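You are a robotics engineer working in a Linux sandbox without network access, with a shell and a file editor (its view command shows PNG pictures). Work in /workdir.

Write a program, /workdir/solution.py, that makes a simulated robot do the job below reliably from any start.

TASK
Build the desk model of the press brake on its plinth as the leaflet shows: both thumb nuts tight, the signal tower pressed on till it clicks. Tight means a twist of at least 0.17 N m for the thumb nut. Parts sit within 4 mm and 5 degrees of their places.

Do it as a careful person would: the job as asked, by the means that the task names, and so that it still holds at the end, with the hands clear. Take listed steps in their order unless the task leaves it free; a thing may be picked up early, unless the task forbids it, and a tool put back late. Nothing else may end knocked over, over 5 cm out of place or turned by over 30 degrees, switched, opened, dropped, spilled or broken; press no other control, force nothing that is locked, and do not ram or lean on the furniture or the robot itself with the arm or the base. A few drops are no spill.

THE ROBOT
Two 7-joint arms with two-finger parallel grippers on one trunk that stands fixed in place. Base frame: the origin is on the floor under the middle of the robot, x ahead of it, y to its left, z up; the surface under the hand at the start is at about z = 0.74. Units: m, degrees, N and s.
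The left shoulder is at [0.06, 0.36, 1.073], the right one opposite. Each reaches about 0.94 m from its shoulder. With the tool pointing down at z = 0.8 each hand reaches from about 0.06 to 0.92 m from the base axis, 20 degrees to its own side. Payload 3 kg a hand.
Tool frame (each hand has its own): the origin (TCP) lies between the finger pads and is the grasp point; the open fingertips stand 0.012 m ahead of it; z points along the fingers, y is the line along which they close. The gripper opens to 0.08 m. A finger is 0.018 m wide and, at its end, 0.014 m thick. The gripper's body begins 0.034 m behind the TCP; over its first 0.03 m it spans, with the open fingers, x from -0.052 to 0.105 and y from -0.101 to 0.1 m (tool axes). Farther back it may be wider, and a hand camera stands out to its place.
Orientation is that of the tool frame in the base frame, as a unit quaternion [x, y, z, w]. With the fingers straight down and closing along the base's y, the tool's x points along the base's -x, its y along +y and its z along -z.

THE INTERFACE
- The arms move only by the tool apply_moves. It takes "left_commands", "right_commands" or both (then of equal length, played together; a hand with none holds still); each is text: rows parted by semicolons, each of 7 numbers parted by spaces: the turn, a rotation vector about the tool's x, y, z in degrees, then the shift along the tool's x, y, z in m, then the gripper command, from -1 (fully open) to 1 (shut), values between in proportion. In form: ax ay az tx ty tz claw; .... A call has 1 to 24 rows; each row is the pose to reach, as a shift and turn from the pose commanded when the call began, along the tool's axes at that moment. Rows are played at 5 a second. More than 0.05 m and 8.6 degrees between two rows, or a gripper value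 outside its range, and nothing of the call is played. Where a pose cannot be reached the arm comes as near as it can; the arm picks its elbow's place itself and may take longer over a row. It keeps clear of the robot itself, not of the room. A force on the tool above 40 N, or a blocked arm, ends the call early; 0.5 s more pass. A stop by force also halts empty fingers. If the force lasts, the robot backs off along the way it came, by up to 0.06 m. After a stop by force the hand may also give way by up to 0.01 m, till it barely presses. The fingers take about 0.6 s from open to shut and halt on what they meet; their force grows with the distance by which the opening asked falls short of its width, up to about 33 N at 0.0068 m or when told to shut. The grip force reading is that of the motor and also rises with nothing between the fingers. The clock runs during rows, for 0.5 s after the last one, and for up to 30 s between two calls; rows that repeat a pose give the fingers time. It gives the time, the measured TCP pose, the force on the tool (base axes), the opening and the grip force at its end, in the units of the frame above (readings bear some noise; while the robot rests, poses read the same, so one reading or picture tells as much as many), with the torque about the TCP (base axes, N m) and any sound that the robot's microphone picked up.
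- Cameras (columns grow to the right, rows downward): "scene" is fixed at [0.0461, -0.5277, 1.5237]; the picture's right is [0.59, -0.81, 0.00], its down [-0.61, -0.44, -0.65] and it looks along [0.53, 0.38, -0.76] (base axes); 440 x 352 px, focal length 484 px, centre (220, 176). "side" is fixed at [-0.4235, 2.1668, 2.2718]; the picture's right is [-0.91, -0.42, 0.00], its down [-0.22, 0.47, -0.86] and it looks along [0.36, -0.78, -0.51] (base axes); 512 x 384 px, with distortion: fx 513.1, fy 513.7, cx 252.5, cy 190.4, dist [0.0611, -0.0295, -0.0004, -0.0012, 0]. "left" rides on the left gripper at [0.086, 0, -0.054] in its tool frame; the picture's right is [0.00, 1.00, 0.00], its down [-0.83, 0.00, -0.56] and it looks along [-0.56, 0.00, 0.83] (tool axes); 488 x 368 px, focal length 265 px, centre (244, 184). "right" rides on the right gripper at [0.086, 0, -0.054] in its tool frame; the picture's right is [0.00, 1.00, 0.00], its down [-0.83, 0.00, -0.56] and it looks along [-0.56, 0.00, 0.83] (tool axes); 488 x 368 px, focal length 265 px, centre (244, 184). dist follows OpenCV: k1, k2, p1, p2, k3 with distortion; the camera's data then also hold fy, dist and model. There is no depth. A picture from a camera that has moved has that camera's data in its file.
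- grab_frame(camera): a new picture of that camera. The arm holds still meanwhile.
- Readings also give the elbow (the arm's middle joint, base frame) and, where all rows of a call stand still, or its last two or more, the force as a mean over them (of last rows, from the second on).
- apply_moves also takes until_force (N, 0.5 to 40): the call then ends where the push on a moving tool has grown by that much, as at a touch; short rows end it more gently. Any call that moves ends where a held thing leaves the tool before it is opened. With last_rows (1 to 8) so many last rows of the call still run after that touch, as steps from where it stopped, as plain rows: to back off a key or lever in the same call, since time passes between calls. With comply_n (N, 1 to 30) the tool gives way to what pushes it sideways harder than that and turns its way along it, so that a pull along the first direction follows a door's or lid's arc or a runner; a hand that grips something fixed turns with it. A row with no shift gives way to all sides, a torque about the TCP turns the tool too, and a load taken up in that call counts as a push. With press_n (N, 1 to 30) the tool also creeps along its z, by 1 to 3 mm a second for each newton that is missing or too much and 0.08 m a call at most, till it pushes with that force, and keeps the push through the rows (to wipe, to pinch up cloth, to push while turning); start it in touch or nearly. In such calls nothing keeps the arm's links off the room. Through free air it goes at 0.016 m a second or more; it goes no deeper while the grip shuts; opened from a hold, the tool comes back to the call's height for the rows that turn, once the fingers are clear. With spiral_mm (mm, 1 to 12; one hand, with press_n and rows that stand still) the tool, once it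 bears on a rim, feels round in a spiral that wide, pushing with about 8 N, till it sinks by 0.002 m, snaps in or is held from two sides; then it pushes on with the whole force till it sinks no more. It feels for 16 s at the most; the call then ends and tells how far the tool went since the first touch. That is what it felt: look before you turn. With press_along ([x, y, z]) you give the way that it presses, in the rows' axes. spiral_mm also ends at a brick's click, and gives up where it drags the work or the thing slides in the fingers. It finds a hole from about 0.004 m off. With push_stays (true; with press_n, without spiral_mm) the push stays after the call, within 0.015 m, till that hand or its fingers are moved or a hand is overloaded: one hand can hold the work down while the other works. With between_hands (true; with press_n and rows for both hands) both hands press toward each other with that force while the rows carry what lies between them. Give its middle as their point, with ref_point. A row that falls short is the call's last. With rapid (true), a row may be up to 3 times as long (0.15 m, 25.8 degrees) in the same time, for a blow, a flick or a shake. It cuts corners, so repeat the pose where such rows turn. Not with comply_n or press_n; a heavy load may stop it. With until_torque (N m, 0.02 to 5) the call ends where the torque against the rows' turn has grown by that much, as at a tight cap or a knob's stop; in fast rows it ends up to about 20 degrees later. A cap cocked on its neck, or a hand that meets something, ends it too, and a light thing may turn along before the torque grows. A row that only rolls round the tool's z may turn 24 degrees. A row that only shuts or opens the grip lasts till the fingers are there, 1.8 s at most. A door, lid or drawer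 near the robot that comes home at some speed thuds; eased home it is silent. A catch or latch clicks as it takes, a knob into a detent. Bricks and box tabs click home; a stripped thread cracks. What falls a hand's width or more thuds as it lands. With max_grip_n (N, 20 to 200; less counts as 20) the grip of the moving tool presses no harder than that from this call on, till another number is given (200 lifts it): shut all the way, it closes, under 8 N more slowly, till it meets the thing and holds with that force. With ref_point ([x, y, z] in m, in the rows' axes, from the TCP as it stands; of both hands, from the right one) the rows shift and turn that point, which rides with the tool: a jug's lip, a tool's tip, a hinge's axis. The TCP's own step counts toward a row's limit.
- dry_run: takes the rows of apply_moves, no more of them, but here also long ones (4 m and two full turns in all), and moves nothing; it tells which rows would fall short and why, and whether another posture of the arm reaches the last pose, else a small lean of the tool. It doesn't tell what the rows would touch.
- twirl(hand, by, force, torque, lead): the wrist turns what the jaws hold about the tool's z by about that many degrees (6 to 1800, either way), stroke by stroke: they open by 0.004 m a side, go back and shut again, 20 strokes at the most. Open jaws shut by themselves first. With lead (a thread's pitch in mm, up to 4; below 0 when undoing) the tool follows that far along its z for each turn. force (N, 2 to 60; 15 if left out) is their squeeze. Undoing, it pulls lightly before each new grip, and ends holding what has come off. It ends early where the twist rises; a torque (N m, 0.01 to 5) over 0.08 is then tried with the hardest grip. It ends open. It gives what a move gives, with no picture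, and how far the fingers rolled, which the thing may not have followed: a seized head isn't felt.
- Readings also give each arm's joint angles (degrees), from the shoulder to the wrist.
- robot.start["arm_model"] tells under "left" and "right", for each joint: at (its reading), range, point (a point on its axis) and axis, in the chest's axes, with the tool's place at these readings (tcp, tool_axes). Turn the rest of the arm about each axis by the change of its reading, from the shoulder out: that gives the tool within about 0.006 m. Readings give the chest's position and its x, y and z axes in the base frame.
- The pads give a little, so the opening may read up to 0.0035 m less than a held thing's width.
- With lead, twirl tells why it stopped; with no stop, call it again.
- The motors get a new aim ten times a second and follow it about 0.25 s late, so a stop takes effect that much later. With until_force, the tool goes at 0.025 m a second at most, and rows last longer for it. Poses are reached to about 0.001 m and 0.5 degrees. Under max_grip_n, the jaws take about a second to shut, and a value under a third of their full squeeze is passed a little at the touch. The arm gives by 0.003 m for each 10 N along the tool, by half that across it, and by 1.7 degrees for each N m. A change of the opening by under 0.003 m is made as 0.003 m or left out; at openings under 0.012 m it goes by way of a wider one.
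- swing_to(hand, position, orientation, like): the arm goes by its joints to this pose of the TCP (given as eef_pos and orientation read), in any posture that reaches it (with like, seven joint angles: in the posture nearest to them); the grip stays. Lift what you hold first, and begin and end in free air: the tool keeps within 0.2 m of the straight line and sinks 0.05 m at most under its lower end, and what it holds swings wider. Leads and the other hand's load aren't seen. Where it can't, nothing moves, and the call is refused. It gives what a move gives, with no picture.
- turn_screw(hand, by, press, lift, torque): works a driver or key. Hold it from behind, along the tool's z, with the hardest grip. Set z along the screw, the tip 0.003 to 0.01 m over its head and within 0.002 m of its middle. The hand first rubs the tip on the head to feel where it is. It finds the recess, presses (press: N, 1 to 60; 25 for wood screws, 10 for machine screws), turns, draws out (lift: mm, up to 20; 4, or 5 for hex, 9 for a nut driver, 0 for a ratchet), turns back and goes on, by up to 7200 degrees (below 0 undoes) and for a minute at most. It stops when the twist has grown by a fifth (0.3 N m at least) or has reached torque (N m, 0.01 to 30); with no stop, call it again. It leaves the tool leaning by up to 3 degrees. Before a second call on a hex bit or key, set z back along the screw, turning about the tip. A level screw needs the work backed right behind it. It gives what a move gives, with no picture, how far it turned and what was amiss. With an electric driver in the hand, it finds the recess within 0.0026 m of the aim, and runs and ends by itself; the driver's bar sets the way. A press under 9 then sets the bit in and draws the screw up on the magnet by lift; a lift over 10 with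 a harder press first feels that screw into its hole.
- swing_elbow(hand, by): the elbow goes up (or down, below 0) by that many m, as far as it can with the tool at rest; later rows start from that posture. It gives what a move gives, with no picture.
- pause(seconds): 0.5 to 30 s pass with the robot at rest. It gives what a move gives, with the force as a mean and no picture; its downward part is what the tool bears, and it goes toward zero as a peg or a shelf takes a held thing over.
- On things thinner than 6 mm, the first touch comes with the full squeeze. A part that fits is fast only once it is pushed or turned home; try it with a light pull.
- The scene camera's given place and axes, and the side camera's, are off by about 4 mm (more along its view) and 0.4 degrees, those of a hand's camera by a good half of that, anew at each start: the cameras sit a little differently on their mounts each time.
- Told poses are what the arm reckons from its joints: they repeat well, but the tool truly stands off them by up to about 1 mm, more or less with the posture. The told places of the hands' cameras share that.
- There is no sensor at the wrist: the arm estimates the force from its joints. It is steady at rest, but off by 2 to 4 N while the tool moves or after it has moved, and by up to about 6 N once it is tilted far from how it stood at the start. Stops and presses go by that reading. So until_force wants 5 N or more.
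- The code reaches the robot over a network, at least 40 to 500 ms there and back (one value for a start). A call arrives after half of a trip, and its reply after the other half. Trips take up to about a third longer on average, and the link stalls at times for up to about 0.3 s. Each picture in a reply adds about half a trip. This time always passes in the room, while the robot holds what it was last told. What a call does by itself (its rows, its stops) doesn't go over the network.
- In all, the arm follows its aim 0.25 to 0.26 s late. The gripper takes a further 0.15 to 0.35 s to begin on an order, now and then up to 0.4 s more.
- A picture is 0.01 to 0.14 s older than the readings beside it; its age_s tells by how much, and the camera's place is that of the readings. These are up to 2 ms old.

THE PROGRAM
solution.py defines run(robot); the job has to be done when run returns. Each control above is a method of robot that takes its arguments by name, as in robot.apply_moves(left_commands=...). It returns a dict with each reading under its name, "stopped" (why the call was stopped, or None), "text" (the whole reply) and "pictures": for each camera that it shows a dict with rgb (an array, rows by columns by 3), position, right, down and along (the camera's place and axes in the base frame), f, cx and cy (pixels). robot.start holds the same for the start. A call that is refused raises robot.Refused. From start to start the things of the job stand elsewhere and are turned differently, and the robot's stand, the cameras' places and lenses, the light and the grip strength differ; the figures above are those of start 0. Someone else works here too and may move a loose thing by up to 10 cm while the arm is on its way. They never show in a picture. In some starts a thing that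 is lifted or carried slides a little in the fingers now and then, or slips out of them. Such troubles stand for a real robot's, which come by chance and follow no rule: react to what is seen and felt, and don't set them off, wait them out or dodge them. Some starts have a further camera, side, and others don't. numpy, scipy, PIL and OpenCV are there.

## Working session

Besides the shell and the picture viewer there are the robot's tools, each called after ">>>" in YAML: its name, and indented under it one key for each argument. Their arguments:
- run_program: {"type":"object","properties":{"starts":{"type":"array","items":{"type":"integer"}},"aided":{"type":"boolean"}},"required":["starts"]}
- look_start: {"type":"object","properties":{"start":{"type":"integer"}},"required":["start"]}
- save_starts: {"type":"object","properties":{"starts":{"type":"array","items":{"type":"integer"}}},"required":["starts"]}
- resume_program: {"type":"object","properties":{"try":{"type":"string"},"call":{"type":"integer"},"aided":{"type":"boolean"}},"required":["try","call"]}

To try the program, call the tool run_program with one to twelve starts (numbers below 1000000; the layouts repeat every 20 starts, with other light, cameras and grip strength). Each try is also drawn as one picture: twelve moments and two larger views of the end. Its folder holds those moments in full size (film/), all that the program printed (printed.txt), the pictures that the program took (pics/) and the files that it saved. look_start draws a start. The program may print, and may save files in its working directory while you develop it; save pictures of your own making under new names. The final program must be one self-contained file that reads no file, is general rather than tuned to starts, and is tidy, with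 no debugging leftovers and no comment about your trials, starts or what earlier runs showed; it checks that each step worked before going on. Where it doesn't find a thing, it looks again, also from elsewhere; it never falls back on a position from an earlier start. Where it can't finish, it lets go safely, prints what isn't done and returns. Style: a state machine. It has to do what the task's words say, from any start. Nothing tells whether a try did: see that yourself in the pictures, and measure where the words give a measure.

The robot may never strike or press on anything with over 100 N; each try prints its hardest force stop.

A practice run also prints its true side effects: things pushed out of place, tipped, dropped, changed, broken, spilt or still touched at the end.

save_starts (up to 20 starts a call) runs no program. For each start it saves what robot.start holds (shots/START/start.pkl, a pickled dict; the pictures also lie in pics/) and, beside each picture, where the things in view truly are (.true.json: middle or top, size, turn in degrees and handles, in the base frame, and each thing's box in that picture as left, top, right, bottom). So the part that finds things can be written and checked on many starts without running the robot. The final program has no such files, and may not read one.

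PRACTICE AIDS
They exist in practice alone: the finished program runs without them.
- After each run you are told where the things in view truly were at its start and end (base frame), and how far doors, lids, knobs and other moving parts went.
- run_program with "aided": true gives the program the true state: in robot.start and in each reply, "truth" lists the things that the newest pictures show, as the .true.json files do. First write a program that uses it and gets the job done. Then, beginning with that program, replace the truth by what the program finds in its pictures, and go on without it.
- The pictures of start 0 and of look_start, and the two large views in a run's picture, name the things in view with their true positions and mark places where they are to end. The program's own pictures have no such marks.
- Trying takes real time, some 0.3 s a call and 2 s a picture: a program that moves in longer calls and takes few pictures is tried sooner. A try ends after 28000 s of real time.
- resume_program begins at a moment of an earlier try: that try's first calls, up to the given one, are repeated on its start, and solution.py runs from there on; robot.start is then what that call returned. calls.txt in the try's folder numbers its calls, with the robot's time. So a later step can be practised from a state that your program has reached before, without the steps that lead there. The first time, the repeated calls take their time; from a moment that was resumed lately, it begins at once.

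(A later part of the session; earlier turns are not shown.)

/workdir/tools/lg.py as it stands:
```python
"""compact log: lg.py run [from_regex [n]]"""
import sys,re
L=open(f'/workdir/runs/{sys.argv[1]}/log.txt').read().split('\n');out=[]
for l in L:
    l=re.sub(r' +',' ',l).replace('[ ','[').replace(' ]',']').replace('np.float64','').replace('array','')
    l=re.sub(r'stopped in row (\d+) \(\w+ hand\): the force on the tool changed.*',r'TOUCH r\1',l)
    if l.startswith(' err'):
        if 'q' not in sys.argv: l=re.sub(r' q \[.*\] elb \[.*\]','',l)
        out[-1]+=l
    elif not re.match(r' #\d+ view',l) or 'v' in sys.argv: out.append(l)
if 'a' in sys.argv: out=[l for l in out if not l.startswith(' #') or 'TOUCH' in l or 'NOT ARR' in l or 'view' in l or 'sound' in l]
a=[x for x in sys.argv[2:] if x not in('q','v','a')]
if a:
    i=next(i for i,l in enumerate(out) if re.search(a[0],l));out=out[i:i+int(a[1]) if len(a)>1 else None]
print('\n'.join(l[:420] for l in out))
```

```bash
cd /workdir && cat src/a_geom.py src/b_models.py
```

```text
"""Builds the desk model of the press brake, step by step as its leaflet shows."""

import itertools
from collections import Counter
from dataclasses import dataclass, replace
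from enum import Enum, auto
from operator import attrgetter, itemgetter

import cv2
import numpy as np
from numpy.linalg import inv as inverse
from scipy.optimize import least_squares
from scipy.spatial import cKDTree
from scipy.spatial.transform import Rotation

MM = 0.001
UP = np.array([0.0, 0.0, 1.0])
BOX_LATTICE = np.array([point for point in itertools.product(range(-3, 4), repeat=3) if 3 in np.abs(point)]) / 3


# ---------------------------------------------------------------- poses (4 x 4 matrices)

def pose(position=(0, 0, 0), rotation=None):
    result = np.eye(4)
    result[:3, 3] = position
    if rotation is not None:
        result[:3, :3] = rotation
    return result


def shift(x=0.0, y=0.0, z=0.0):
    return pose((x, y, z))


def raised(frame, height):
    return shift(z=height) @ frame


def turn(axis, degrees):
    c, s = np.cos(np.radians(degrees)), np.sin(np.radians(degrees))
    i, j = {"x": (1, 2), "y": (2, 0), "z": (0, 1)}[axis]
    result = np.eye(4)
    result[i, i], result[i, j], result[j, i], result[j, j] = c, -s, s, c
    return result


def apply(frame, points):
    return np.asarray(points) @ frame[:3, :3].T + frame[:3, 3]


def nudge(vector):
    """The pose for a shift (m) and a rotation vector (rad), or a stack of poses for rows of them."""
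    result = np.tile(np.eye(4), (*vector.shape[:-1], 1, 1))
    result[..., :3, 3], result[..., :3, :3] = vector[..., :3], Rotation.from_rotvec(vector[..., 3:6]).as_matrix()
    return result


def offset(frame):
    """The shift and the rotation vector of a pose."""
    return np.r_[frame[:3, 3], Rotation.from_matrix(frame[:3, :3]).as_rotvec()]


def gap(first, second):
    """Distance (m) and angle (degrees) between two poses."""
    change = offset(inverse(first) @ second)
    return np.linalg.norm(change[:3]), np.degrees(np.linalg.norm(change[3:]))


def heading(frame):
    return np.degrees(np.arctan2(frame[1, 0] - frame[0, 1], frame[0, 0] + frame[1, 1]))


def lean(frame):
    return np.degrees(np.arccos(np.clip(frame[2, 2], -1, 1)))


def wrap(degrees, period=360.0):
    return (degrees + period / 2) % period - period / 2


def unit(vectors):
    return vectors / np.maximum(np.linalg.norm(vectors, axis=-1, keepdims=True), 1e-12)


# ---------------------------------------------------------------- shapes

class Prism:
    """Outlines (mm; inner ones are holes) drawn out along one axis from low to high."""

    def __init__(self, axis, low, high, *outlines, colour=None):
        self.order = {"x": [1, 2, 0], "y": [0, 2, 1], "z": [0, 1, 2]}[axis]
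        self.low, self.high, self.colour = low * MM, high * MM, colour
        self.loops = [np.array(outline, float) * MM for outline in outlines]
        self.starts = np.vstack(self.loops)
        self.sides = np.vstack([np.roll(loop, -1, 0) - loop for loop in self.loops])
        self.before = np.vstack([loop - np.roll(loop, 1, 0) for loop in self.loops])
        self.corners = np.vstack([self.lift(self.starts, self.low), self.lift(self.starts, self.high)])

    def lift(self, flat, height):
        points = np.empty((len(flat), 3))
        points[:, self.order[:2]] = flat
        points[:, self.order[2]] = height
        return points

    def encloses(self, flat):
        rel = flat[:, None] - self.starts
        spans = (rel[..., 1] < 0) != (rel[..., 1] < self.sides[:, 1])
        left = (rel[..., 0] * self.sides[:, 1] - rel[..., 1] * self.sides[:, 0]) * self.sides[:, 1] < 0
        return (spans & left).sum(1) % 2 == 1

    def meets(self, starts, ends):
        """The share of its length at which each line first enters the prism; infinite if it doesn't."""
        rays = np.where(np.abs(ends - starts) < 1e-9, 1e-9, ends - starts)
        near, far = (self.corners.min(0) - starts) / rays, (self.corners.max(0) - starts) / rays
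        enter = np.maximum(np.minimum(near, far).max(1), 0.002) + 2e-5
        length = np.minimum(np.maximum(near, far).min(1), 1.0) - 2e-5 - enter
        shares, close = np.full(len(rays), np.inf), length > 6e-5
        if close.any():
            first = (starts + rays * enter[:, None])[close][:, self.order[:2]]
            run = (rays * length[:, None])[close][:, self.order[:2]][:, None]
            rel = self.starts - first[:, None]
            cross = run[..., 0] * self.sides[:, 1] - run[..., 1] * self.sides[:, 0] + 1e-18
            on_ray = (rel[..., 0] * self.sides[:, 1] - rel[..., 1] * self.sides[:, 0]) / cross
            on_side = (rel[..., 0] * run[..., 1] - rel[..., 1] * run[..., 0]) / cross
            crossing = np.where((on_ray > 0) & (on_ray < 1) & (on_side >= 0) & (on_side <= 1), on_ray, np.inf).min(1)
            shares[close] = enter[close] + length[close] * np.where(self.encloses(first), 0, crossing)
        return shares

    def rim(self, spacing):
        """Middles and spans of short pieces of the outlines."""
        counts = np.maximum(1, np.round(np.linalg.norm(self.sides, axis=1) / spacing)).astype(int)
        side = np.repeat(np.arange(len(counts)), counts)
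        number = np.arange(len(side)) - np.repeat(np.cumsum(counts) - counts, counts)
        spans = self.sides[side] / counts[side, None]
        return self.starts[side] + spans * (number[:, None] + 0.5), spans

    def layers(self, spacing):
        """Middles and thickness of thin slices along the axis."""
        count = max(1, round((self.high - self.low) / spacing))
        thickness = (self.high - self.low) / count
        return self.low + (np.arange(count) + 0.5) * thickness, thickness

    def edges(self, eye, spacing):
        """Middles and spans of pieces of the creases and of the outline as the eye sees it."""
        flat, spans = self.rim(spacing)
        sight = eye[self.order[:2]] - self.starts
        facing = [s[:, 0] * sight[:, 1] - s[:, 1] * sight[:, 0] for s in (self.sides, self.before)]
        sharp = (unit(self.sides) * unit(self.before)).sum(1) < 0.8
        uprights = self.starts[sharp | (facing[0] * facing[1] < 0)]
        heights, thickness = self.layers(spacing)
        points = [self.lift(flat, self.low), self.lift(flat, self.high)] + [self.lift(uprights, h) for h in heights]
        spans = [self.lift(spans, 0)] * 2 + [self.lift(uprights * 0, thickness)] * len(heights)
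        return np.vstack(points), np.vstack(spans)

    def faces(self, spacing):
        """Middles of patches of the surface, and their normals, as long as the patches are large."""
        flat, spans = self.rim(spacing)
        heights, thickness = self.layers(spacing)
        least, size = self.starts.min(0), np.ptp(self.starts, axis=0)
        counts = np.maximum(1, np.round(size / spacing)).astype(int)
        grid = least + (np.indices(counts).reshape(2, -1).T + 0.5) * size / counts
        grid = grid[self.encloses(grid)]
        points = [self.lift(grid, self.low), self.lift(grid, self.high)] + [self.lift(flat, h) for h in heights]
        normals = [self.lift(grid * 0, np.prod(size / counts))] * 2
        normals += [self.lift(spans[:, ::-1] * [thickness, -thickness], 0)] * len(heights)
        return np.vstack(points), np.vstack(normals)


def rectangle(x0, x1, y0, y1):
    return [(x0, y0), (x1, y0), (x1, y1), (x0, y1)]


def circle(radius, x=0.0, y=0.0):
    angles = np.arange(24) * np.pi / 12
    return np.c_[x + 1.005 * radius * np.cos(angles), y + 1.005 * radius * np.sin(angles)]


def mirrored(half):
    return half + [(-x, y) for x, y in reversed(half)]


def block(x0, x1, y0, y1, z0, z1, colour=None):
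    return Prism("z", z0, z1, rectangle(x0, x1, y0, y1), colour=colour)
# ---------------------------------------------------------------- the kit (sizes in mm)

TABLE_Z = 0.74
MODEL_HEIGHT = 0.19
HAND = [(-21, 21, -102, 102, -70, -35), (-32, 32, -104, 104, -125, -70), (-54, -20, -19, 19, -82, -41),
        (66, 106, -22, 22, -80, -34), (20, 80, -8, 8, -95, -55), (-62, 62, -62, 62, -260, -105)]


class Kind:
    """One sort of thing. Its z is up when it is in place, and the fingers close along its y.

    symmetry: the turn about z after which it looks the same (0: any turn)
    grips: x and z of each grasp point, the width between the fingers there and their turn, if any; the best first
    travel: how far above its place it may first touch the model
    proud: how far above its place it stands till it is screwed or pressed home
    bypass: where, from its place, it comes down to get past a neighbour
    """

    def __init__(self, name, prisms, symmetry=360, grips=(), travel=15, proud=0, bypass=None):
        self.name, self.prisms, self.symmetry, self.turns = name, prisms, symmetry, symmetry > 0
        self.grips, self.travel, self.proud = grips, travel * MM, proud * MM
        self.bypass = np.array(bypass or (0, 0, travel)) * MM
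        self.corners = np.vstack([prism.corners for prism in prisms])
        self.middle = (self.corners.min(0) + self.corners.max(0)) / 2
        self.size = np.linalg.norm(np.ptp(self.corners, axis=0))
        spacing = max(6 * MM, self.size / 40)
        self.cloud = np.vstack([self.corners] + [prism.edges(np.ones(3), spacing)[0] for prism in prisms]
                               + [prism.faces(2 * spacing)[0] for prism in prisms])
        faces = [prism.faces(max(2 * MM, self.size / 40)) for prism in prisms]
        self.patches, self.normals = map(np.vstack, zip(*faces))
        self.colours = [prism.colour for prism, (points, _) in zip(prisms, faces) for _ in points]

    def alike(self, frame):
        """The poses in which it looks the same as in this one."""
        return [frame @ turn("z", degrees) for degrees in range(0, 360, self.symmetry or 15)]

    def on_table(self, frame):
        return raised(frame, -self.elevation(frame))

    def elevation(self, frame):
        return apply(frame, self.corners)[:, 2].min() - TABLE_Z


def plate(outline, colour):
    return Prism("y", -1.5, 1.5, outline, colour=colour)


def drum(radius, low, high, colour, bore=0.0, x=0.0):
    return Prism("z", low, high, *[circle(r, x) for r in (radius, bore) if r], colour=colour)


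def tab(half):
    return [(half - 2, -15), (half, -12), (half, 0)]


def notch(depth):
    return [(57, 0), (60, 6), (60, depth), (64, depth), (64, 6), (67, 0), (74, 0)]


def slot(x, y, half_x=2.2, half_y=2.2):
    return rectangle(x - half_x, x + half_x, y - half_y, y + half_y)


PLINTH = Kind("plinth", [Prism(
    "z", -18, 0, rectangle(-106, 106, -60, 60), slot(16, -32, half_x=40.7), slot(16, 10, half_x=20.7),
    slot(-46, 16, half_y=30.7), slot(78, 16, half_y=30.7), circle(5.6, -90, -40), circle(5.6, -90, 36),
    colour="light")])
PLATE_RACK = Kind("rack of plates", [Prism(
    "z", -18, -1, rectangle(-84, 84, -72, 122), slot(0, -50, half_x=20.7), slot(0, 0, half_x=40.7),
    slot(0, 50, half_x=74.7), slot(0, 100, half_x=46.7), colour="light")])
FRAME_RACK = Kind("rack of frames", [Prism(
    "z", -18, -1, rectangle(-120, 60, -62, 62), slot(-96, 0, half_y=30.7), slot(-46, 0, half_y=30.7),
    slot(0, 0, half_y=30.7), circle(5.6, 42, -32), circle(5.6, 42, 32), colour="light")])
BOARDS = (PLINTH, PLATE_RACK, FRAME_RACK)
LEAFLET = Kind("leaflet", [Prism("x", -210, 210, [(0, 0), (148, 257), (175, 0)], colour="light")])

GAUGE = Kind("back gauge", [
    plate(mirrored(tab(19.7) + [(25.9, 0), (25.9, 30.3), (43.9, 30.3), (43.9, 48)]), "grey"),
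    block(-36, -28, -14.4, -1.5, 42.8, 47.4, "yellow"), block(28, 36, -14.4, -1.5, 42.8, 47.4, "yellow")],
    grips=[(0, 36, 3), (0, 44, 3), (14, 44, 3), (-14, 44, 3)])
BED = Kind("bed", [
    plate(mirrored(tab(39.7) + [(69.9, 0), (69.9, 44), (52.2, 44), (50.3, 41), (50.3, 36)]), "grey")],
    symmetry=180, grips=[(0, 27, 3), (0, 33, 3), (35, 32, 3), (-35, 32, 3), (61, 39, 3), (-61, 39, 3)])
DIE = Kind("die", [
    Prism("x", -50, 50, mirrored([(1.85, 8), (1.85, 1.5), (2.85, 0), (7, 0), (7, 16), (3.5, 16), (0.01, 12)]),
          colour="grey")], symmetry=180, grips=[(0, 14.5, 14), (25, 14.5, 14), (-25, 14.5, 14)], travel=16)
FRAME = Kind("side frame", [
    plate([(-22, -15), (34, -15), (36, -12), (36, 0), (46, 0), (46, 120), (37.2, 120), (36, 117), (36, 104),
           (32, 104), (32, 117), (30.8, 120), (-38.8, 120), (-40, 117), (-40, 98), (-44, 98), (-44, 117),
           (-45.2, 120), (-52, 120), (-52, 80), (4, 80), (10, 74), (10, 36), (4, 30), (-39, 30), (-39, 0),
           (-24, 0), (-24, -12)], "teal"),
    drum(2.9, 120, 130, "grey")], grips=[(17, 107, 3), (17, 114, 3), (-17, 107, 3), (-22, 114, 3)], bypass=(3, 0, 44))
TIE_BAR = Kind("tie bar", [plate(mirrored(notch(22) + [(74, 37.3)]), "grey")],
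               symmetry=180, grips=[(0, 31, 3), (35, 33, 3), (-35, 33, 3)], travel=38)
RAM = Kind("ram", [
    plate(mirrored(notch(28) + [(74, 49.8), (53, 49.8), (51.5, 45), (30.5, 45), (29, 49.8)]), "red"),
    plate(rectangle(-46, 46, -14, 0), "grey")],
    symmetry=180, grips=[(0, 38, 3), (0, 45, 3), (35, 41, 3), (-35, 41, 3)], travel=50)
HOUSING = Kind("drive housing", [
    block(-14.7, 14.7, -10.1, 3.5, 0.4, 40.5, "teal"), block(-13, 13, -10.4, -10.1, 2, 38.5, "cream"),
    Prism("x", -10, 10, [(3.5, 35.5), (7.5, 35.5), (7.5, 23.7), (10.4, 23.7), (10.4, 38.2), (3.5, 38.2)],
          colour="teal")], grips=[(0, 35, 20.7), (0, 35, 29.4, 90)], travel=18, bypass=(0, -2, 43))
COVER = Kind("top cover", [
    Prism("z", 0, 3, rectangle(-74, 74, -24, 24), circle(3.6, -62), circle(3.6, 62), colour="dark"),
    block(-23.5, 23.5, -16.9, 16.9, 3, 19.5, "dark"), drum(2.8, 19.5, 29, "grey")],
    symmetry=180, grips=[(0, 18, 34), (0, 18, 47, 90)], travel=10)
NUT = Kind("thumb nut", [drum(7, 0, 6, "yellow"), drum(11.8, 6, 13.5, "yellow", bore=3.1)],
           symmetry=0, grips=[(0, 15, 24)], travel=7, proud=6)
TOWER = Kind("signal tower", [
    drum(6.8, 0, 9.5, "dark"), drum(6.8, 9.5, 16.6, "green"), drum(6.8, 16.6, 24, "yellow"), drum(6.8, 24, 31, "red")],
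    symmetry=0, grips=[(0, 22, 14), (0, 29, 14)], travel=10, proud=3)
POST = Kind("fence post", [drum(5, -15, 0, "red"), drum(6.8, 0, 77.6, "red"), drum(3, 77.6, 91, "red")],
            symmetry=0, grips=[(0, 92, 6)])
PANEL = Kind("fence panel", [
    Prism("y", -1.5, 1.5, rectangle(-30, 30, 0, 76), rectangle(-26, 26, 4, 36.5), rectangle(-26, 26, 39.5, 72),
          colour="dark"),
    drum(8, 67.3, 76, "dark", bore=3.5, x=-38), drum(8, 67.3, 76, "dark", bore=3.5, x=38)],
    symmetry=180, grips=[(21, 80, 3), (-21, 80, 3), (41, 81.5, 16, -7), (-41, 81.5, 16, -7)], travel=81)

# The turns from upright in which a dropped part can come to rest.
FALLS = {
    GAUGE: [("x", 78), ("x", -90)], BED: [("x", 90)], TIE_BAR: [("x", 90)], RAM: [("x", 90)], PANEL: [("x", 85)],
    FRAME: [("x", 89), ("x", -89)], DIE: [("x", 90), ("x", 180)], COVER: [("x", 113), ("x", 146)],
    HOUSING: [("x", 90), ("x", -82), ("y", 90), ("y", -90), ("x", 180)],
    NUT: [("y", 51), ("y", 90), ("y", 180)], TOWER: [("y", 90), ("y", 180)], POST: [("y", 90)]}

# Low grips by which a plate in the plinth serves as its handle.
HANDLES = {BED: [(0, 16, 3), (30, 16, 3), (-30, 16, 3), (55, 17, 3), (-55, 17, 3)], GAUGE: [(0, 20, 3), (0, 28, 3)]}


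class Thing:
    """A thing and where it is believed to be (None: not known).

    seat: its place in the plinth's frame; bearers: the things that it is set on
    rack, berth: the rack that it comes in and its place there
    """

    def __init__(self, kind, seat=None, bearers=(), rack=None, berth=None):
        self.kind, self.seat, self.bearers, self.rack, self.berth = kind, seat, list(bearers), rack, berth
        self.pose = None
        self.fitted = self.fastened = False

    @property
    def middle(self):
        return apply(self.pose, self.kind.middle)

    @property
    def cloud(self):
        return apply(self.pose, self.kind.cloud)

    @property
    def fallen(self):
        return not (self.rack or self.fitted) and (self.berth is not None or lean(self.pose) > 5)


def place(x, y, z, degrees=0):
    return shift(x * MM, y * MM, z * MM) @ turn("z", degrees)


def make_kit():
    """The plinth, the two racks, the leaflet, and the parts of each of the leaflet's steps."""
    plinth, plates, frames = Thing(PLINTH, seat=np.eye(4)), Thing(PLATE_RACK), Thing(FRAME_RACK)
    gauge = Thing(GAUGE, place(16, 10, 0), [plinth], plates, place(0, -50, 0))
    bed = Thing(BED, place(16, -32, 0), [plinth], plates, place(0, 0, 0))
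    die = Thing(DIE, place(16, -32, 28), [bed])
    sides = [Thing(FRAME, place(x, 10, 0, 90), [plinth], frames, place(berth, -6, 0, 90))
             for x, berth in ((-46, -96), (78, -46))]
    ram = Thing(RAM, place(16, -32, 70), sides, plates, place(0, 100, -1))
    tie_bar = Thing(TIE_BAR, place(16, 44, 82), sides, plates, place(0, 50, -15))
    housings = [Thing(HOUSING, place(x, -37.6, 78.8), [ram]) for x in (-25, 57)]
    cover = Thing(COVER, place(16, 10, 120), sides)
    nuts = [Thing(NUT, place(x, 10, 123), [cover] + sides) for x in (-46, 78)]
    tower = Thing(TOWER, place(16, 10, 139.5), [cover])
    posts = [Thing(POST, place(-90, y, 0), [plinth], frames, place(42, berth, 0))
             for y, berth in ((36, -32), (-40, 32))]
    panel = Thing(PANEL, place(-90, -2, 10.3, 90), posts, frames, place(0, 0, -15, 90))
    steps = [[gauge, bed], [die], sides, [ram, tie_bar], housings, [cover], nuts, [*posts, tower], [panel]]
    return plinth, [plates, frames], Thing(LEAFLET), steps
```

```bash
cd /workdir && cat src/c_vision.py; cat dev/hooks.py
```

```text
# ---------------------------------------------------------------- seeing

COLOURS = ("wood", "grey", "light", "dark", "teal", "green", "red", "yellow", "cream")
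IN_ANY_LIGHT = {"light": "grey", "dark": "grey"}
EDGE_ANGLES = np.arange(0, 180, 15)


def fingers(opening):
    """The two fingers, a little oversize, in the tool's frame."""
    outline = np.array([(-1, 13), (15, 13), (15, -5), (27, -26), (27, -41), (9, -41), (9, -7), (-1, -7)])
    return [Prism("x", -11, 11, (outline + (opening / 2 / MM, 0)) * (side, 1)) for side in (1, -1)]


def hand(opening):
    return fingers(opening) + [block(*box) for box in HAND]


def colour_masks(image, woods):
    """Sorts the pixels by colour. The standard is the table's wood, whose shades in one camera gather in woods."""
    logs = np.log(cv2.GaussianBlur(image, (0, 0), 0.8) + 3)
    shades = np.dstack([logs[..., 0] - logs[..., 1], logs[..., 1] - logs[..., 2], logs[..., 1]])
    brown = (np.abs(shades[..., 0] - 0.25) < 0.15) & (np.abs(shades[..., 1] - 0.33) < 0.17)
    woods.append(np.median(shades[brown], 0) if brown.any() else (0.2, 0.3, 4.5))
    red, yellow, light = np.moveaxis(shades - (*np.median(woods, 0)[:2], woods[-1][2]), 2, 0)
    black = (np.abs(red + 0.1) < 0.22) & (np.abs(yellow + 0.25) < 0.18) & (light < -0.7)
    grey = (np.abs(red + 0.22) < 0.1) & (np.abs(yellow + 0.31) < 0.12) | black
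    masks = {"wood": (np.abs(red) < 0.07) & (np.abs(yellow) < 0.12),
             "grey": grey, "light": grey & (light > -0.6), "dark": grey & (light < -0.4),
             "teal": (red < -0.36) & (yellow < -0.2), "green": (red < -0.3) & (yellow > -0.2),
             "red": red > 0.38, "yellow": (yellow > 0.25) & (np.abs(red) < 0.38),
             "cream": (np.abs(red + 0.17) < 0.1) & (np.abs(yellow + 0.15) < 0.1)}
    return np.dstack([masks[colour] for colour in COLOURS])


def edge_strength(slope, brightness):
    contrast = (slope / (brightness + 40)) ** 2
    return contrast / (contrast + 0.05 ** 2)


def edge_maps(image, weights=1.0):
    """For each direction, how near each pixel is to a strong edge that faces that way, from 0 to 255."""
    dx, dy = (cv2.Sobel(image, -1, *order, scale=1 / 8) for order in ((1, 0), (0, 1)))
    slope = np.sqrt((dx ** 2 + dy ** 2).sum(2))
    angle = np.arctan2(2 * (dx * dy).sum(2), (dx ** 2 - dy ** 2).sum(2)) / 2
    grid, across = np.float32(np.dstack(np.indices(slope.shape)[::-1])), np.dstack([np.cos(angle), np.sin(angle)])
    beside = np.maximum(*(cv2.remap(slope, grid + side * across, None, cv2.INTER_LINEAR) for side in (1, -1)))
    strength = np.uint8(255 * weights * (slope >= beside) * edge_strength(slope, image.mean(2)))
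    sharp = strength[..., None] * (np.abs(wrap(np.degrees(angle)[..., None] - EDGE_ANGLES, 180)) < 22)
    return np.max([np.uint8(share * cv2.dilate(sharp, np.ones((size, size), np.uint8)))
                   for size, share in ((1, 1), (3, 0.75), (5, 0.45), (9, 0.28), (15, 0.16), (27, 0.08))], 0)


def in_sight(points, eye, solids):
    """Which of the points the eye sees past the solids (each a pose and its prisms)."""
    seen = np.ones(len(points), bool)
    for frame, prisms in solids:
        local, local_eye = apply(inverse(frame), points), apply(inverse(frame), eye)
        for prism in prisms:
            seen[seen] = np.isinf(prism.meets(local[seen], local_eye))
    return seen


class View:
    """A picture from a hand's camera."""

    def __init__(self, picture, arm, other):
        self.arm, self.focal = arm, picture["f"]
        self.centre = np.array([picture["cx"], picture["cy"]]) - 0.5
        axes = np.array([picture["right"], picture["down"], picture["along"]]).T
        self.told_camera = pose(picture["position"], Rotation.from_matrix(axes).as_matrix())
        self.hands = [(arm.pose, fingers(arm.read("opening"))), (other.pose, hand(other.read("opening")))]
        self.image = cv2.GaussianBlur(picture["rgb"].astype(np.float32), (0, 0), 0.6)
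        self.colours, self.edges = colour_masks(self.image, arm.woods), edge_maps(self.image)

    @property
    def camera(self):
        return pose(self.arm.bias) @ self.told_camera @ self.arm.mount

    def pixels(self, local):
        return self.centre + self.focal * local[..., :2] / np.maximum(local[..., 2:], 0.01)

    def project(self, points):
        return self.pixels(apply(inverse(self.camera), points))

    def sample(self, maps, layers, points, moves):
        """The value of each point's layer of the maps at its place in the picture, after each of the moves."""
        frames = inverse(self.camera) @ moves
        pixels = self.pixels(points @ frames[:, :3, :3].transpose(0, 2, 1) + frames[:, None, :3, 3]) + 0.5
        columns, rows = (np.clip(pixels[..., axis], 0, maps.shape[1 - axis] - 1).astype(int) for axis in (0, 1))
        return maps[rows, columns, layers]

    def shows(self, points, world):
        """Which of the points are in the picture, hidden neither by a thing nor by a hand."""
        seen = (np.abs(self.project(points) - self.centre) < self.centre - 3).all(1)
        seen[seen] = in_sight(points[seen], self.camera[:3, 3], self.solids(world))
        return seen

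    def solids(self, world):
        return self.hands + [(thing.pose, thing.kind.prisms) for thing in world if thing.pose is not None]

    def uncovered(self, world):
        """The pixels that show neither a known thing nor a finger."""
        mask = np.ones(self.image.shape[:2], np.uint8)
        for frame, prisms in self.solids(world):
            for prism in prisms:
                corners = self.project(apply(frame, prism.corners)).round().astype(np.int32)
                cv2.fillConvexPoly(mask, cv2.convexHull(corners), 0)
        return cv2.erode(mask, np.ones((5, 5), np.uint8)) > 0


class Outline:
    """The edges of some things that one view should show, and the edges that it does show near them."""

    def __init__(self, things, view, world):
        points, spans = [], []
        for thing in things:
            eye = apply(inverse(thing.pose), view.camera[:3, 3])
            for prism in thing.kind.prisms:
                middles, pieces = prism.edges(eye, 5 * np.linalg.norm(eye - thing.kind.middle) / view.focal)
                points.append(apply(thing.pose, middles))
                spans.append(pieces @ thing.pose[:3, :3].T)
        points, spans = np.vstack(points), np.vstack(spans)
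        seen = view.shows(points, world)
        self.view, self.points, self.pixels = view, points[seen], view.project(points[seen])
        self.along = (view.project(self.points + 0.1 * spans[seen]) - self.pixels) * 10
        self.across = unit(self.along)[:, ::-1] * (1, -1)
        self.weights = np.minimum(np.linalg.norm(self.along, axis=1) / 5, 2.5)

    def slopes(self, pivot):
        """By how many pixels each edge moves for a shift or turn of the things along the pivot's axes."""
        moved = [apply(pivot @ nudge(step) @ inverse(pivot), self.points) for step in np.eye(6) * 1e-5]
        return ((self.view.project(np.array(moved)) - self.pixels) * self.across).sum(2).T / 1e-5

    def nearest(self, reach):
        """For each piece, the distance (px) and the strength of the likeliest edge on a line across it."""
        steps = np.arange(-3, 3.1, 0.5)
        line = self.pixels[:, None] + steps[:, None] * self.across[:, None]
        profile = sum(cv2.remap(self.view.image, np.float32(line + part * self.along[:, None]), None,
                                cv2.INTER_CUBIC, borderMode=cv2.BORDER_REPLICATE) for part in (-0.3, 0, 0.3)) / 3
        slope = np.linalg.norm(profile[:, 2:] - profile[:, :-2], axis=2)
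        before, here, after = slope[:, :-2], slope[:, 1:-1], slope[:, 2:]
        peak = (here > before) & (here >= after)
        distances = steps[2:-2] + 0.25 * (after - before) / np.where(peak, 2 * here - before - after + 1e-6, np.inf)
        strengths = peak * edge_strength(here, profile[:, 2:-2].mean(2)) * np.exp(-2 * (distances / reach) ** 2)
        best = np.arange(len(strengths)), strengths.argmax(1)
        return distances[best], strengths[best]

    def scores(self, moves):
        """How much of the outline lies on the picture's edges after each of the moves."""
        some = slice(None, None, len(self.points) // 300 + 1)
        layers = np.round(np.degrees(np.arctan2(*self.across[some].T[::-1])) / EDGE_ANGLES[1]).astype(int)
        found = self.view.sample(self.view.edges, layers % len(EDGE_ANGLES), self.points[some], moves)
        return found @ self.weights[some] * some.step


class Skin:
    """The patches of some things' surface that one view should show, with their colours and areas (px)."""

    def __init__(self, things, view, world):
        points = np.vstack([apply(thing.pose, thing.kind.patches) for thing in things])
        normals = np.vstack([thing.kind.normals @ thing.pose[:3, :3].T for thing in things])
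        seen = view.shows(points, world)
        self.view, self.points = view, points[seen]
        self.colours = np.array([COLOURS.index(IN_ANY_LIGHT.get(colour, colour))
                                 for thing in things for colour in thing.kind.colours])[seen]
        self.areas = apparent_areas(self.points, normals[seen], view.camera[:3, 3]) * view.focal ** 2

    def scores(self, moves):
        """The area that has the right colour in the picture after each of the moves."""
        some = slice(None, None, len(self.points) // 150 + 1)
        found = self.view.sample(self.view.colours, self.colours[some], self.points[some], moves)
        return found @ self.areas[some] * self.areas.sum() / (self.areas[some].sum() + 1e-6)


def apparent_areas(points, normals, eye):
    return np.abs(((points - eye) * normals).sum(1)) / np.linalg.norm(points - eye, axis=1) ** 3


def right_colour(skins, moves):
    return sum(skin.scores(moves) for skin in skins) / (sum(skin.areas.sum() for skin in skins) + 5)


def outlines(things, views, world):
    return [outline for outline in (Outline(things, view, world) for view in views) if len(outline.points)]


def slack(x=0.0, y=0.0, z=0.0, roll=0.0, pitch=0.0, yaw=0.0):
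    """How far a thing may be from where it is believed to be, in mm and degrees along its own axes."""
    return np.r_[x * MM, y * MM, z * MM, np.radians([roll, pitch, yaw])]


def least_change(slopes, distances, weights, spread, so_far):
    """One least-squares step toward the picture's edges, drawn back to where the unknowns began."""
    scaled = slopes * spread
    normal = scaled.T @ (scaled * weights[:, None]) + np.eye(len(spread))
    return spread * np.linalg.solve(normal, scaled.T @ (weights * distances) - so_far / np.maximum(spread, 1e-9))


def evolve(merit, size=48, generations=24):
    """The six numbers from -1 to 1 of the greatest merit, by differential evolution."""
    dice = np.random.default_rng(0)
    herd = dice.uniform(-1, 1, (600, 6)) * np.linspace(0, 1, 600)[:, None] ** 0.5
    merits = merit(herd)
    fittest = np.argsort(-merits)[:size]
    herd, merits = herd[fittest], merits[fittest]
    for _ in range(generations):
        leaders = herd[dice.choice(np.argsort(-merits)[:size // 6], size)]
        young = np.clip(herd + 0.6 * (leaders - herd + dice.permutation(herd) - dice.permutation(herd)), -1, 1)
        young_merits = merit(young)
        better = young_merits > merits
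        herd[better], merits[better] = young[better], young_merits[better]
    return herd[merits.argmax()]


def align(things, views, world, bounds, pivot=None):
    """Moves the things as one body till they lie on what the pictures show.

    The bounds hold along the pivot's axes; without one, along those of the first thing.
    """
    pivot = things[0].pose if pivot is None else pivot
    first_poses = [thing.pose for thing in things]

    def moves(steps):
        return pivot @ nudge(steps) @ inverse(pivot)

    def move(step):
        for thing, first in zip(things, first_poses):
            thing.pose = moves(step) @ first

    def merit(shares):
        trials = moves(shares * bounds)
        return (sum(line.scores(trials) for line in lines) * (0.3 + right_colour(skins, trials))
                * (1 - 0.015 * (shares[:, bounds > 0] ** 2).sum(1)))

    lines, skins = outlines(things, views, world), [Skin(things, view, world) for view in views]
    found = evolve(merit) * bounds if lines else np.zeros(6)
    for reach in (2.0, 1.5, 1.5):
        move(found)
        lines = outlines(things, views, world)
        if lines:
            distances, strengths = np.hstack([line.nearest(reach) for line in lines])
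            found += least_change(np.vstack([line.slopes(pivot @ nudge(found)) for line in lines]), distances,
                                  strengths * np.concatenate([line.weights for line in lines]), bounds / 2, found)
    move(found)


def edge_match(things, views, world):
    """The share of the things' edges that the pictures bear out."""
    seen = outlines(things, views, world)
    return sum(line.weights @ line.nearest(2.0)[1] for line in seen) / (sum(line.weights.sum() for line in seen) + 3)


def colour_match(things, views, world):
    """The share of the things' surface that has the right colour in the pictures."""
    return right_colour([Skin(things, view, world) for view in views], np.eye(4)[None])[0]


def calibrate(arms, plinth, views, world):
    """Finds how each camera sits on its hand, and each arm's bias, from views of the plinth from all round."""
    first, sightings = plinth.pose, []
    for view in views:
        plinth.pose = first
        align([plinth], [view], world, slack(8, 8, 6, yaw=1))
        align([plinth], [view], world, slack(1, 1, 2, 1, 1, 0.5))
        if edge_match([plinth], [view], world) > 0.55:
            line = Outline([plinth], view, world)
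            distances, strengths = line.nearest(1.5)
            sightings.append((view, apply(inverse(plinth.pose), line.points),
                              line.pixels + line.across * distances[:, None],
                              line.across * np.sqrt(strengths * line.weights)[:, None]))
    spread = np.concatenate([slack(9, 9, yaw=3)] + [np.r_[slack(2, 2, 3, 0.3, 0.3, 0.3), [0.5 * MM] * 3]] * len(arms))

    def misfits(scaled):
        values = scaled * spread
        plinth.pose = first @ nudge(values)
        for arm, own in zip(arms, values[6:].reshape(-1, 9)):
            arm.mount, arm.bias = nudge(own), own[6:]
        return np.concatenate([scaled] + [((view.project(apply(plinth.pose, points)) - pixels) * across).sum(1)
                                          for view, points, pixels, across in sightings])

    misfits(least_squares(misfits, np.zeros(len(spread))).x)
    return all(sum(view.arm is arm for view, *_ in sightings) >= 5 for arm in arms)


class Chart:
    """What a set of views shows of the table, apart from the things that are known, as a map from above."""

    CELL, CORNER, SHAPE = 0.003, np.array([0.2, -0.81]), (300, 540)

    def __init__(self, views, world):
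        self.views = [(view, view.uncovered(world)) for view in views]
        self.places = self.CORNER + self.CELL * np.dstack(np.indices(self.SHAPE))
        self.layers = {}

    def layer(self, colour, height):
        """For each cell, the share of the views that show the colour at that height above it."""
        level = round(height / 0.006)
        if (colour, level) not in self.layers:
            votes = np.zeros((*self.SHAPE, 2), np.float32)
            for view, uncovered in self.views:
                plane = (inverse(view.camera) @ shift(*self.CORNER, TABLE_Z + level * 0.006))[:3, [1, 0, 3]]
                lens = np.array([[view.focal, 0, view.centre[0]], [0, view.focal, view.centre[1]], [0, 0, 1]])
                shown = view.colours[..., COLOURS.index(colour)] & uncovered
                votes += cv2.warpPerspective(np.float32(np.dstack([shown, uncovered])),
                                             lens @ plane * (self.CELL, self.CELL, 1), self.SHAPE[::-1],
                                             flags=cv2.INTER_LINEAR | cv2.WARP_INVERSE_MAP)
            self.layers[colour, level] = votes[..., 0] / (votes[..., 1] + 0.2)
        return self.layers[colour, level]

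    def presence(self, points, colours):
        """For each cell taken as the origin, the share of the points that are seen in their colours."""
        return sum(np.roll(self.layer(colour, point[2]), -np.round(point[:2] / self.CELL).astype(int), (0, 1))
                   for point, colour in zip(points, colours)) / len(points)

    def guesses(self, things, yaws, table, count=3):
        """The likeliest moves on the table for a group of things that stands at the base's origin."""
        points = np.vstack([apply(thing.pose, thing.kind.patches) for thing in things]) - TABLE_Z * UP
        colours = np.concatenate([thing.kind.colours for thing in things])
        areas = np.linalg.norm(np.vstack([thing.kind.normals for thing in things]), axis=1) * (points[:, 2] < 0.09)
        some = np.random.default_rng(0).choice(len(points), 70, p=areas / areas.sum())
        low, high = points.min(0) / MM - 9, points.max(0) / MM + 9
        border = block(low[0], high[0], low[1], high[1], 0, 1)
        around = border.lift(border.rim((high - low)[:2].sum() * MM / 14)[0], 0)
        scores = np.array([self.presence(apply(turn("z", yaw), points[some]), colours[some])
                           * (0.2 + self.presence(apply(turn("z", yaw), around), ["wood"] * len(around)))
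                           for yaw in yaws])
        best = scores.max(0) * ((self.places > table[0] + 0.01) & (self.places < table[1] - 0.04)).all(2)
        for _ in range(count):
            cell = np.unravel_index(best.argmax(), self.SHAPE)
            if best[cell] > 0.05:
                yield shift(*self.places[cell]) @ turn("z", yaws[scores[:, cell[0], cell[1]].argmax()])
            best[np.linalg.norm(self.places - self.places[cell], axis=2) < 0.025] = 0

    def table(self):
        """The least and the greatest x and y of the table's top."""
        wood = cv2.morphologyEx(np.uint8(self.layer("wood", 0) > 0.5), cv2.MORPH_OPEN, np.ones((9, 9), np.uint8))
        rows, columns = np.flatnonzero(wood.sum(1) > 40), np.flatnonzero(wood.sum(0) > 30)
        return self.places[rows[0], columns[0]], self.places[rows[-1], columns[-1]]


# ================================================================ development hooks
import pickle as _pk, time as _time, sys as _sys, types as _types, copy as _copy, io as _io, base64 as _b64, zlib as _zl
cv2.setNumThreads(1)
np.set_printoptions(precision=2, suppress=True, linewidth=200)
_LOG = open('log.txt', 'w'); _D = _types.SimpleNamespace(n=0, job=None, views=0, truth=None, clock=0, depth=0, state=None)
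_K = np.array([1e3, 1e3, 1e3, 57.3, 57.3, 57.3])
def _log(*a): print(*a, file=_LOG, flush=True)
class _P(_pk.Pickler):
    def persistent_id(s, o):
        if isinstance(o, _Spy): return ('robot', '')
        if isinstance(o, Kind): return ('g', [k for k, v in _G.items() if v is o][0])
        if isinstance(o, Enum): return (type(o).__name__, o.name)
        if isinstance(o, type) and _G.get(o.__name__) is o: return ('g', o.__name__)
class _U(_pk.Unpickler):
    def persistent_load(s, p): return _D.robot if p[0] == 'robot' else _G[p[1]] if p[0] == 'g' else _G[p[0]][p[1]]
_G = globals()
def _dumps(o):
    b = _io.BytesIO(); _P(b).dump(o); return b.getvalue()
class _Spy:
    def __init__(s, r): s.r = r; s.start = r.start; s.Refused = r.Refused
    def __getattr__(s, name):
        def call(**k):
            _D.n += 1
            try: r = getattr(s.r, name)(**k)
            except s.Refused as e: _log('   REFUSED', name, e); raise
            _D.truth = r.pop('truth', None) or _D.truth
            if name == 'grab_frame':
                _D.views += 1
                with open('views.pkl', 'ab') as f: _pk.dump(dict(pic=r['pictures'][k['camera']], side=k['camera'], job=_dumps(_D.job), truth=_D.truth, state=_D.state, n=_D.views), f)
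                _log('   #%d view %d %s' % (_D.n, _D.views, k['camera'])); return r
            side = k.get('hand') or ('left' if 'left_commands' in k else 'right'); _D.clock = r.get('clock', _D.clock)
            ex = [l[:400] for l in r['text'].split('\n') if not l.startswith(('left_', 'right_', 'left joints', 'right joints', 'chest', 'clock', 'stops so'))]
            if name == 'dry_run': _log('   dry', ex); return r
            _log('   #%d %.0fs %s' % (_D.n, _D.clock, side[0]), {a: b for a, b in k.items() if 'commands' not in a and a != 'hand'} or '', np.array(r[side + '_eef_pos']) * 1e3, 'F', np.array(r[side + '_force']), 'Mz', r[side + '_moment'][2], 'o %.1f g %.0f' % (r[side + '_opening'] * 1e3, r[side + '_grip_force']), *ex)
            return r
        return call
def _truth_err(t):
    if not _D.truth or t.pose is None: return ''
    c = [u for u in _D.truth if u['name'].endswith(t.kind.name)]
    if not c: return ''
    u = min(c, key=lambda u: np.linalg.norm(u['centre'] - t.middle))
    return 'truth-est %s yaw %.0f tilt %s' % (t.pose[:3, :3].T @ (u['centre'] - t.middle) * 1e3, wrap(u['yaw'] + 90 * (t.kind in (FRAME, PANEL)) - heading(t.pose), t.kind.symmetry or .01), u['tilt'])
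_align = align
def align(things, views, world, bounds, *a, **k):
    p = things[0].pose; r = _align(things, views, world, bounds, *a, **k)
    if not _D.depth: _log('     align', things[0].kind.name, len(things), offset(inverse(p) @ things[0].pose) * _K, 'e %.2f c %.2f' % (edge_match(things, views, world), colour_match(things, views, world)), _truth_err(things[0]))
    return r
def _quiet(f, say):
    def g(*a, **k):
        _D.depth += 1; t = _time.process_time(); r = f(*a, **k); _D.depth -= 1; _log('    ', say(r, *a), '%.1fs' % (_time.process_time() - t)); return r
    return g
Bench.search = _quiet(Bench.search, lambda r, b, t, v, *a: 'search %s %s' % (t.kind.name, (t.middle, round(heading(t.pose)), t.pose[2, :3], round(b.match(b.group(t), v), 2), _truth_err(t)) if r else None))
calibrate = _quiet(calibrate, lambda r, arms, *a: 'calibrate %s %s' % (r, [str(np.r_[offset(x.mount) * _K, x.bias * 1e3]) for x in arms]))
_play = Arm.play
def _play2(s, poses, **k):
    r = _play(s, poses, **k); _log('        err', (s.pose - poses[-1])[:3, 3] * 1e3, 'q', np.round(s.read('joint angles')).astype(int), 'elb', np.array(s.read('elbow')), '' if r else 'NOT ARRIVED'); return r
Arm.play = _play2
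def _wrap(name):
    f = getattr(Job, name)
    def g(s):
        _D.job = s; _D.state = name; p = s.plan
        if name == 'choose' and _STOP(s): name2 = 'finish'; _log('STOP'); open('ck_%d.pkl' % _D.n, 'wb').write(_dumps(s)); return State.FINISH
        if name in ('choose', 'aim', 'finish', 'tighten', 'press', 'search'): open('ck_%d.pkl' % _D.n, 'wb').write(_dumps(s))
        d = ''
        if name == 'approach': d = '%s %s %s cost %.1f pitch %.0f grip %s w %.0f up %s' % (p.purpose.name, p.part.kind.name, p.arm.side, p.cost, lean(p.start @ p.reach @ DOWN), p.grip[:3, 3] * 1e3, p.width * 1e3, p.start[2, :3])
        elif name == 'search': d = s.sought.kind.name
        elif p and name != 'choose': d = p.part.kind.name
        _log(name.upper(), d, '@%d t=%.0f cpu=%.0f' % (_D.n, _D.clock, _time.process_time()))
        return f(s)
    setattr(Job, name, g)
for _s in State:
    if _s.name != 'DONE': _wrap(_s.name.lower())
_STOP = lambda job: False
_CK = None
def run(robot):
    _D.robot = r = _Spy(robot)
    if _CK:
        _D.n = _CK[0]; job = _U(_io.BytesIO(_zl.decompress(_b64.b64decode(_CK[1])))).load(); state = State[_CK[2]]
        for k, v in vars(Job(r)).items(): vars(job).setdefault(k, v)
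    else: job, state = Job(r), State.SURVEY
    job.run(state)
```

```bash
cd /workdir && cat tools/vw.py && cat tools/ed.py && ls runs 2>/dev/null | tail -3; ls | head -50; python tools/lg.py 021_start178 v 'AIM|INSERT|align fence post|view' 60 | tail -60
```

```text
"""helpers to load the views of a dev run"""
import sys,io;sys.path[:0]=['/workdir/tools']
from data import *
import data as _d
class _U(pickle.Unpickler):
    def persistent_load(s,p): return None if p[0]=='robot' else vars(_d)[p[1]] if p[0]=='g' else vars(_d)[p[0]][p[1]]
def records(run):
    out={}
    with open(f'/workdir/runs/{run}/views.pkl','rb') as f:
        while True:
            try:r=pickle.load(f)
            except EOFError:return out
            out[r['n']]=r
def _fix(j):
    for a in j.arms: vars(a).setdefault('woods',[])
    return j
def job_of(r): return _fix(_U(io.BytesIO(r['job'])).load())
def ck(run,n=None):
    fs=sorted(glob.glob(f'/workdir/runs/{run}/ck_*.pkl'),key=lambda f:int(f.split('_')[-1][:-4]))
    return _fix(_U(open(fs[0] if n is None else f'/workdir/runs/{run}/ck_{n}.pkl','rb')).load())
def view_of(r,job=None):
    own=job_of(r);i=r['side']=='right';v=View(r['pic'],own.arms[i],own.arms[1-i]);v.rgb=r['pic']['rgb'];v.truth=r['truth']
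    if job:v.arm=job.arms[i]
    return v
def bright(v,scale=2):
    im=(255*np.clip(v.rgb/np.percentile(v.rgb,99.5),0,1)**.7).astype(np.uint8)
    return np.ascontiguousarray(cv2.resize(im,None,fx=scale,fy=scale,interpolation=cv2.INTER_CUBIC)[...,::-1])
if __name__=='__main__':
    R=records(sys.argv[1]);ims=[]
    for a in sys.argv[2:]:
        n=int(a.rstrip('o'));v=view_of(R[n]);sc=2 if len(sys.argv)<5 else 1
        if a.endswith('o'):
            B=job_of(R.get(n+1,R[n])).bench;ims.append(draw(v,[t for t in B.things if t.pose is not None],scale=sc,crop=False))
        else: ims.append(bright(v,sc))
    k=2 if len(ims)<5 else 3
    while len(ims)%k and len(ims)>1: ims.append(ims[0]*0)
    cv2.imwrite('/workdir/view/v.png',np.vstack([np.hstack(ims[i:i+k]) for i in range(0,len(ims),k)]))
def sub(p,a,b,n=1):
    p='/workdir/'+p;s=open(p).read();assert s.count(a)>=1,(p,a);open(p,'w').write(s.replace(a,b) if n==0 else s.replace(a,b,n))
def between(p,a,b,new):
    p='/workdir/'+p;s=open(p).read();i=s.index(a);j=s.index(b,i) if b else len(s);open(p,'w').write(s[:i]+new+s[j:])
sim_s164_0
sim_s170_0
sim_s176_0
build.py
dev
log.txt
pics
runs
shots
solution.py
src
start0
tools
view
 #4 view 1 left
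 #5 11s l [729.2 329.9 1047.5] F [-0.3 1.5 0.1] Mz 0.06 o 80.0 g 0 err [0.33 -0.1 -0.57] 
 #6 view 2 left
 #7 14s l [665.2 110.3 1034.9] F [0.2 0.4 2.3] Mz 0.07 o 80.0 g 0 err [-0.29 0.3 0.03] 
 #8 view 3 left
 #9 16s l [559. 80.4 1047.2] F [0.8 1.4 0.8] Mz 0.06 o 80.0 g 0 err [0.03 0.4 0.02] 
 #10 view 4 left
 #11 20s l [600. 390.3 1239.2] F [-0.2 0.3 1.2] Mz -0.01 o 80.0 g 0 err [0. 0.3 -0.8] 
 #12 22s r [558.9 -330. 1047.5] F [-0.6 1.3 1.2] Mz 0.09 o 80.0 g 0 err [-0.07 0. 0.32] 
 #13 view 5 right
 #14 25s r [728.6 -329.4 1048.2] F [-0.2 1. -0.2] Mz -0.11 o 80.0 g 0 err [-0.27 0.6 0.13] 
 #15 view 6 right
 #16 28s r [665.5 -110.2 1034.9] F [-0.6 1.1 -0.7] Mz -0.04 o 80.0 g 0 err [0.01 -0.2 0.03] 
 #17 view 7 right
 #18 30s r [559.5 -79.7 1047.6] F [0.6 -1.2 -0.6] Mz -0.12 o 80.0 g 0 err [0.53 0.3 0.42] 
 #19 view 8 right
 #20 34s r [599.8 -390.1 1239.8] F [-0.8 0.7 -0.2] Mz -0.1 o 80.0 g 0 err [-0.2 -0.1 -0.2] 
 search plinth (([0.6 , -0.04, 0.75]), -89, ([0., 0., 1.]), (0.61), 'truth-est [-0.48 -2.43 0.] yaw -1 tilt 0') 1.8s
 search rack of plates (([0.61, 0.19, 0.75]), -98, ([0., 0., 1.]), (0.48), '') 2.0s
 search rack of frames (([0.69, -0.28, 0.75]), -78, ([0., 0., 1.]), (0.51), '') 2.8s
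 search leaflet (([0.92, -0.02, 0.87]), -90, ([0., 0., 1.]), (0.54), '') 1.0s
 #21 46s l [590.1 -59.1 901.1] F [0.1 1.9 2.3] Mz 0.18 o 80.0 g 0 err [-0.7 -0.13 0.36] 
 #22 view 9 left
 #23 51s l [532.7 -16.2 884.8] F [-1. -0.5 0.9] Mz 0.09 o 80.0 g 0 err [0.09 -0.08 0.2] 
 #24 52s l {'by': 0.1} [532.6 -16.2 884.8] F [-1. -0.5 0.9] Mz 0.09 o 80.0 g 0 left hand out of reach, approached as far as the arm can: row 1
 #25 53s l [532.7 -16.2 884.8] F [-0.9 -0.5 0.8] Mz 0.1 o 80.0 g 0 err [0.07 -0.06 0.15] 
 #26 view 10 left
 #27 56s l [612.8 -45.2 901.4] F [0.1 1.3 2.] Mz 0.17 o 80.0 g 0 err [0.01 0.1 -0.05] 
 #28 57s l {'by': 0.1} [612.6 -45.7 901.2] F [-1.1 0.9 1.5] Mz 0.13 o 80.0 g 0 left hand out of reach, approached as far as the arm can: row 1
 #29 58s l [612.7 -45.6 901.2] F [-1. 0.9 1.6] Mz 0.13 o 80.0 g 0 err [-0.09 -0.33 -0.24] 
 #30 view 11 left
 #31 62s l [603.1 -20.9 900.5] F [-0.4 0.3 0.8] Mz 0.15 o 80.0 g 0 err [0.11 -0.6 -0.24] 
 #32 64s l {'by': 0.1} [603.1 -20.8 900.4] F [0.4 0.9 1.] Mz 0.13 o 80.0 g 0 left hand out of reach, approached as far as the arm can: row 1
 #33 65s l [603.1 -20.7 900.5] F [0.5 1.1 0.9] Mz 0.11 o 80.0 g 0 err [0.08 -0.25 -0.18] 
 #34 view 12 left
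 #35 68s l [580.7 -45.3 900.7] F [-2.3 1.2 0.6] Mz -0.01 o 80.0 g 0 err [0.11 0.19 -0.16] 
 #36 70s l {'by': 0.1} [580.6 -45.5 900.9] F [-1.6 0.8 1.] Mz 0.05 o 80.0 g 0 left hand out of reach, approached as far as the arm can: row 1
 #37 71s l [580.6 -45.5 900.9] F [-1.6 1. 0.9] Mz 0.03 o 80.0 g 0 err [-0.01 -0.06 0.08] 
 #38 view 13 left
 #39 77s l [598.2 352.1 1219.6] F [-2.1 1.5 1.4] Mz 0.07 o 80.0 g 0 err [-0.11 -0.03 0.47] 
 #40 78s l [599.7 389.6 1240.6] F [1.2 1.6 1.1] Mz 0.1 o 80.0 g 0 err [-0.3 -0.4 0.6] 
 #41 83s r [591. -21.7 900.8] F [-0.5 1.5 -0.4] Mz -0.11 o 80.0 g 0 err [0.2 0.2 0.06] 
 #42 view 14 right
 #43 87s r [532.3 -63.9 885.2] F [-0.9 0.3 -1.7] Mz -0.11 o 80.0 g 0 err [-0.31 0.86 0.6] 
 #44 view 15 right
 #45 91s r [642. -24.2 895.1] F [-1.5 -0.2 -0.2] Mz 0.1 o 80.0 g 0 err [-0.28 0.65 -0.07] 
 #46 view 16 right
 #47 95s r [603.1 -60.7 901.] F [-0.7 1.1 0.3] Mz -0.08 o 80.0 g 0 err [0.11 -0.12 0.26] 
 #48 96s r {'by': 0.1} [603. -60.4 901.1] F [0.2 0.9 -0.3] Mz -0.05 o 80.0 g 0 right hand out of reach, approached as far as the arm can: row 1
 #49 97s r [603. -60.5 901.] F [0.3 0.9 -0.3] Mz -0.06 o 80.0 g 0 err [-0.02 0.11 0.19] 
 #50 view 17 right
 #51 101s r [580.4 -35.2 901.2] F [-0.3 1.3 0.1] Mz -0.11 o 80.0 g 0 err [-0.19 0.19 0.34] 
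 #52 103s r {'by': 0.1} [580.5 -35.4 900.9] F [0.1 0.9 0.1] Mz -0.16 o 80.0 g 0 right hand out of reach, approached as far as the arm can: row 1
 #53 104s r [580.6 -35.5 900.7] F [0.2 0.8 0.] Mz -0.14 o 80.0 g 0 err [0.06 -0.16 -0.25] 
 #54 view 18 right
 calibrate True ['[1.47 1.38 -1.89 0.22 0.22 -0.02 -0. 0.16 0.8]', '[0.85 -2.04 -2.01 0.21 -0.13 0.16 0.01 -0.16 -0.83]'] 1.7s
 align rack of plates 5 [-3.49 -1.22 0. 0. 0. -0.1] e 0.68 c 0.88 
 align rack of frames 6 [-0.75 -4.13 -0. 0. 0. -0.2] e 0.67 c 0.85 
 search die (([0.7 , -0.1 , 0.75]), 62, ([0., 0., 1.]), (0.51), 'truth-est [0.18 0.45 0.] yaw -0 tilt 0') 0.8s
 search drive housing (([0.45, 0.14, 0.76]), 110, ([0., 0., 1.]), (0.56), 'truth-est [0.25 0.12 -0.05] yaw 1 tilt 0') 4.6s
```

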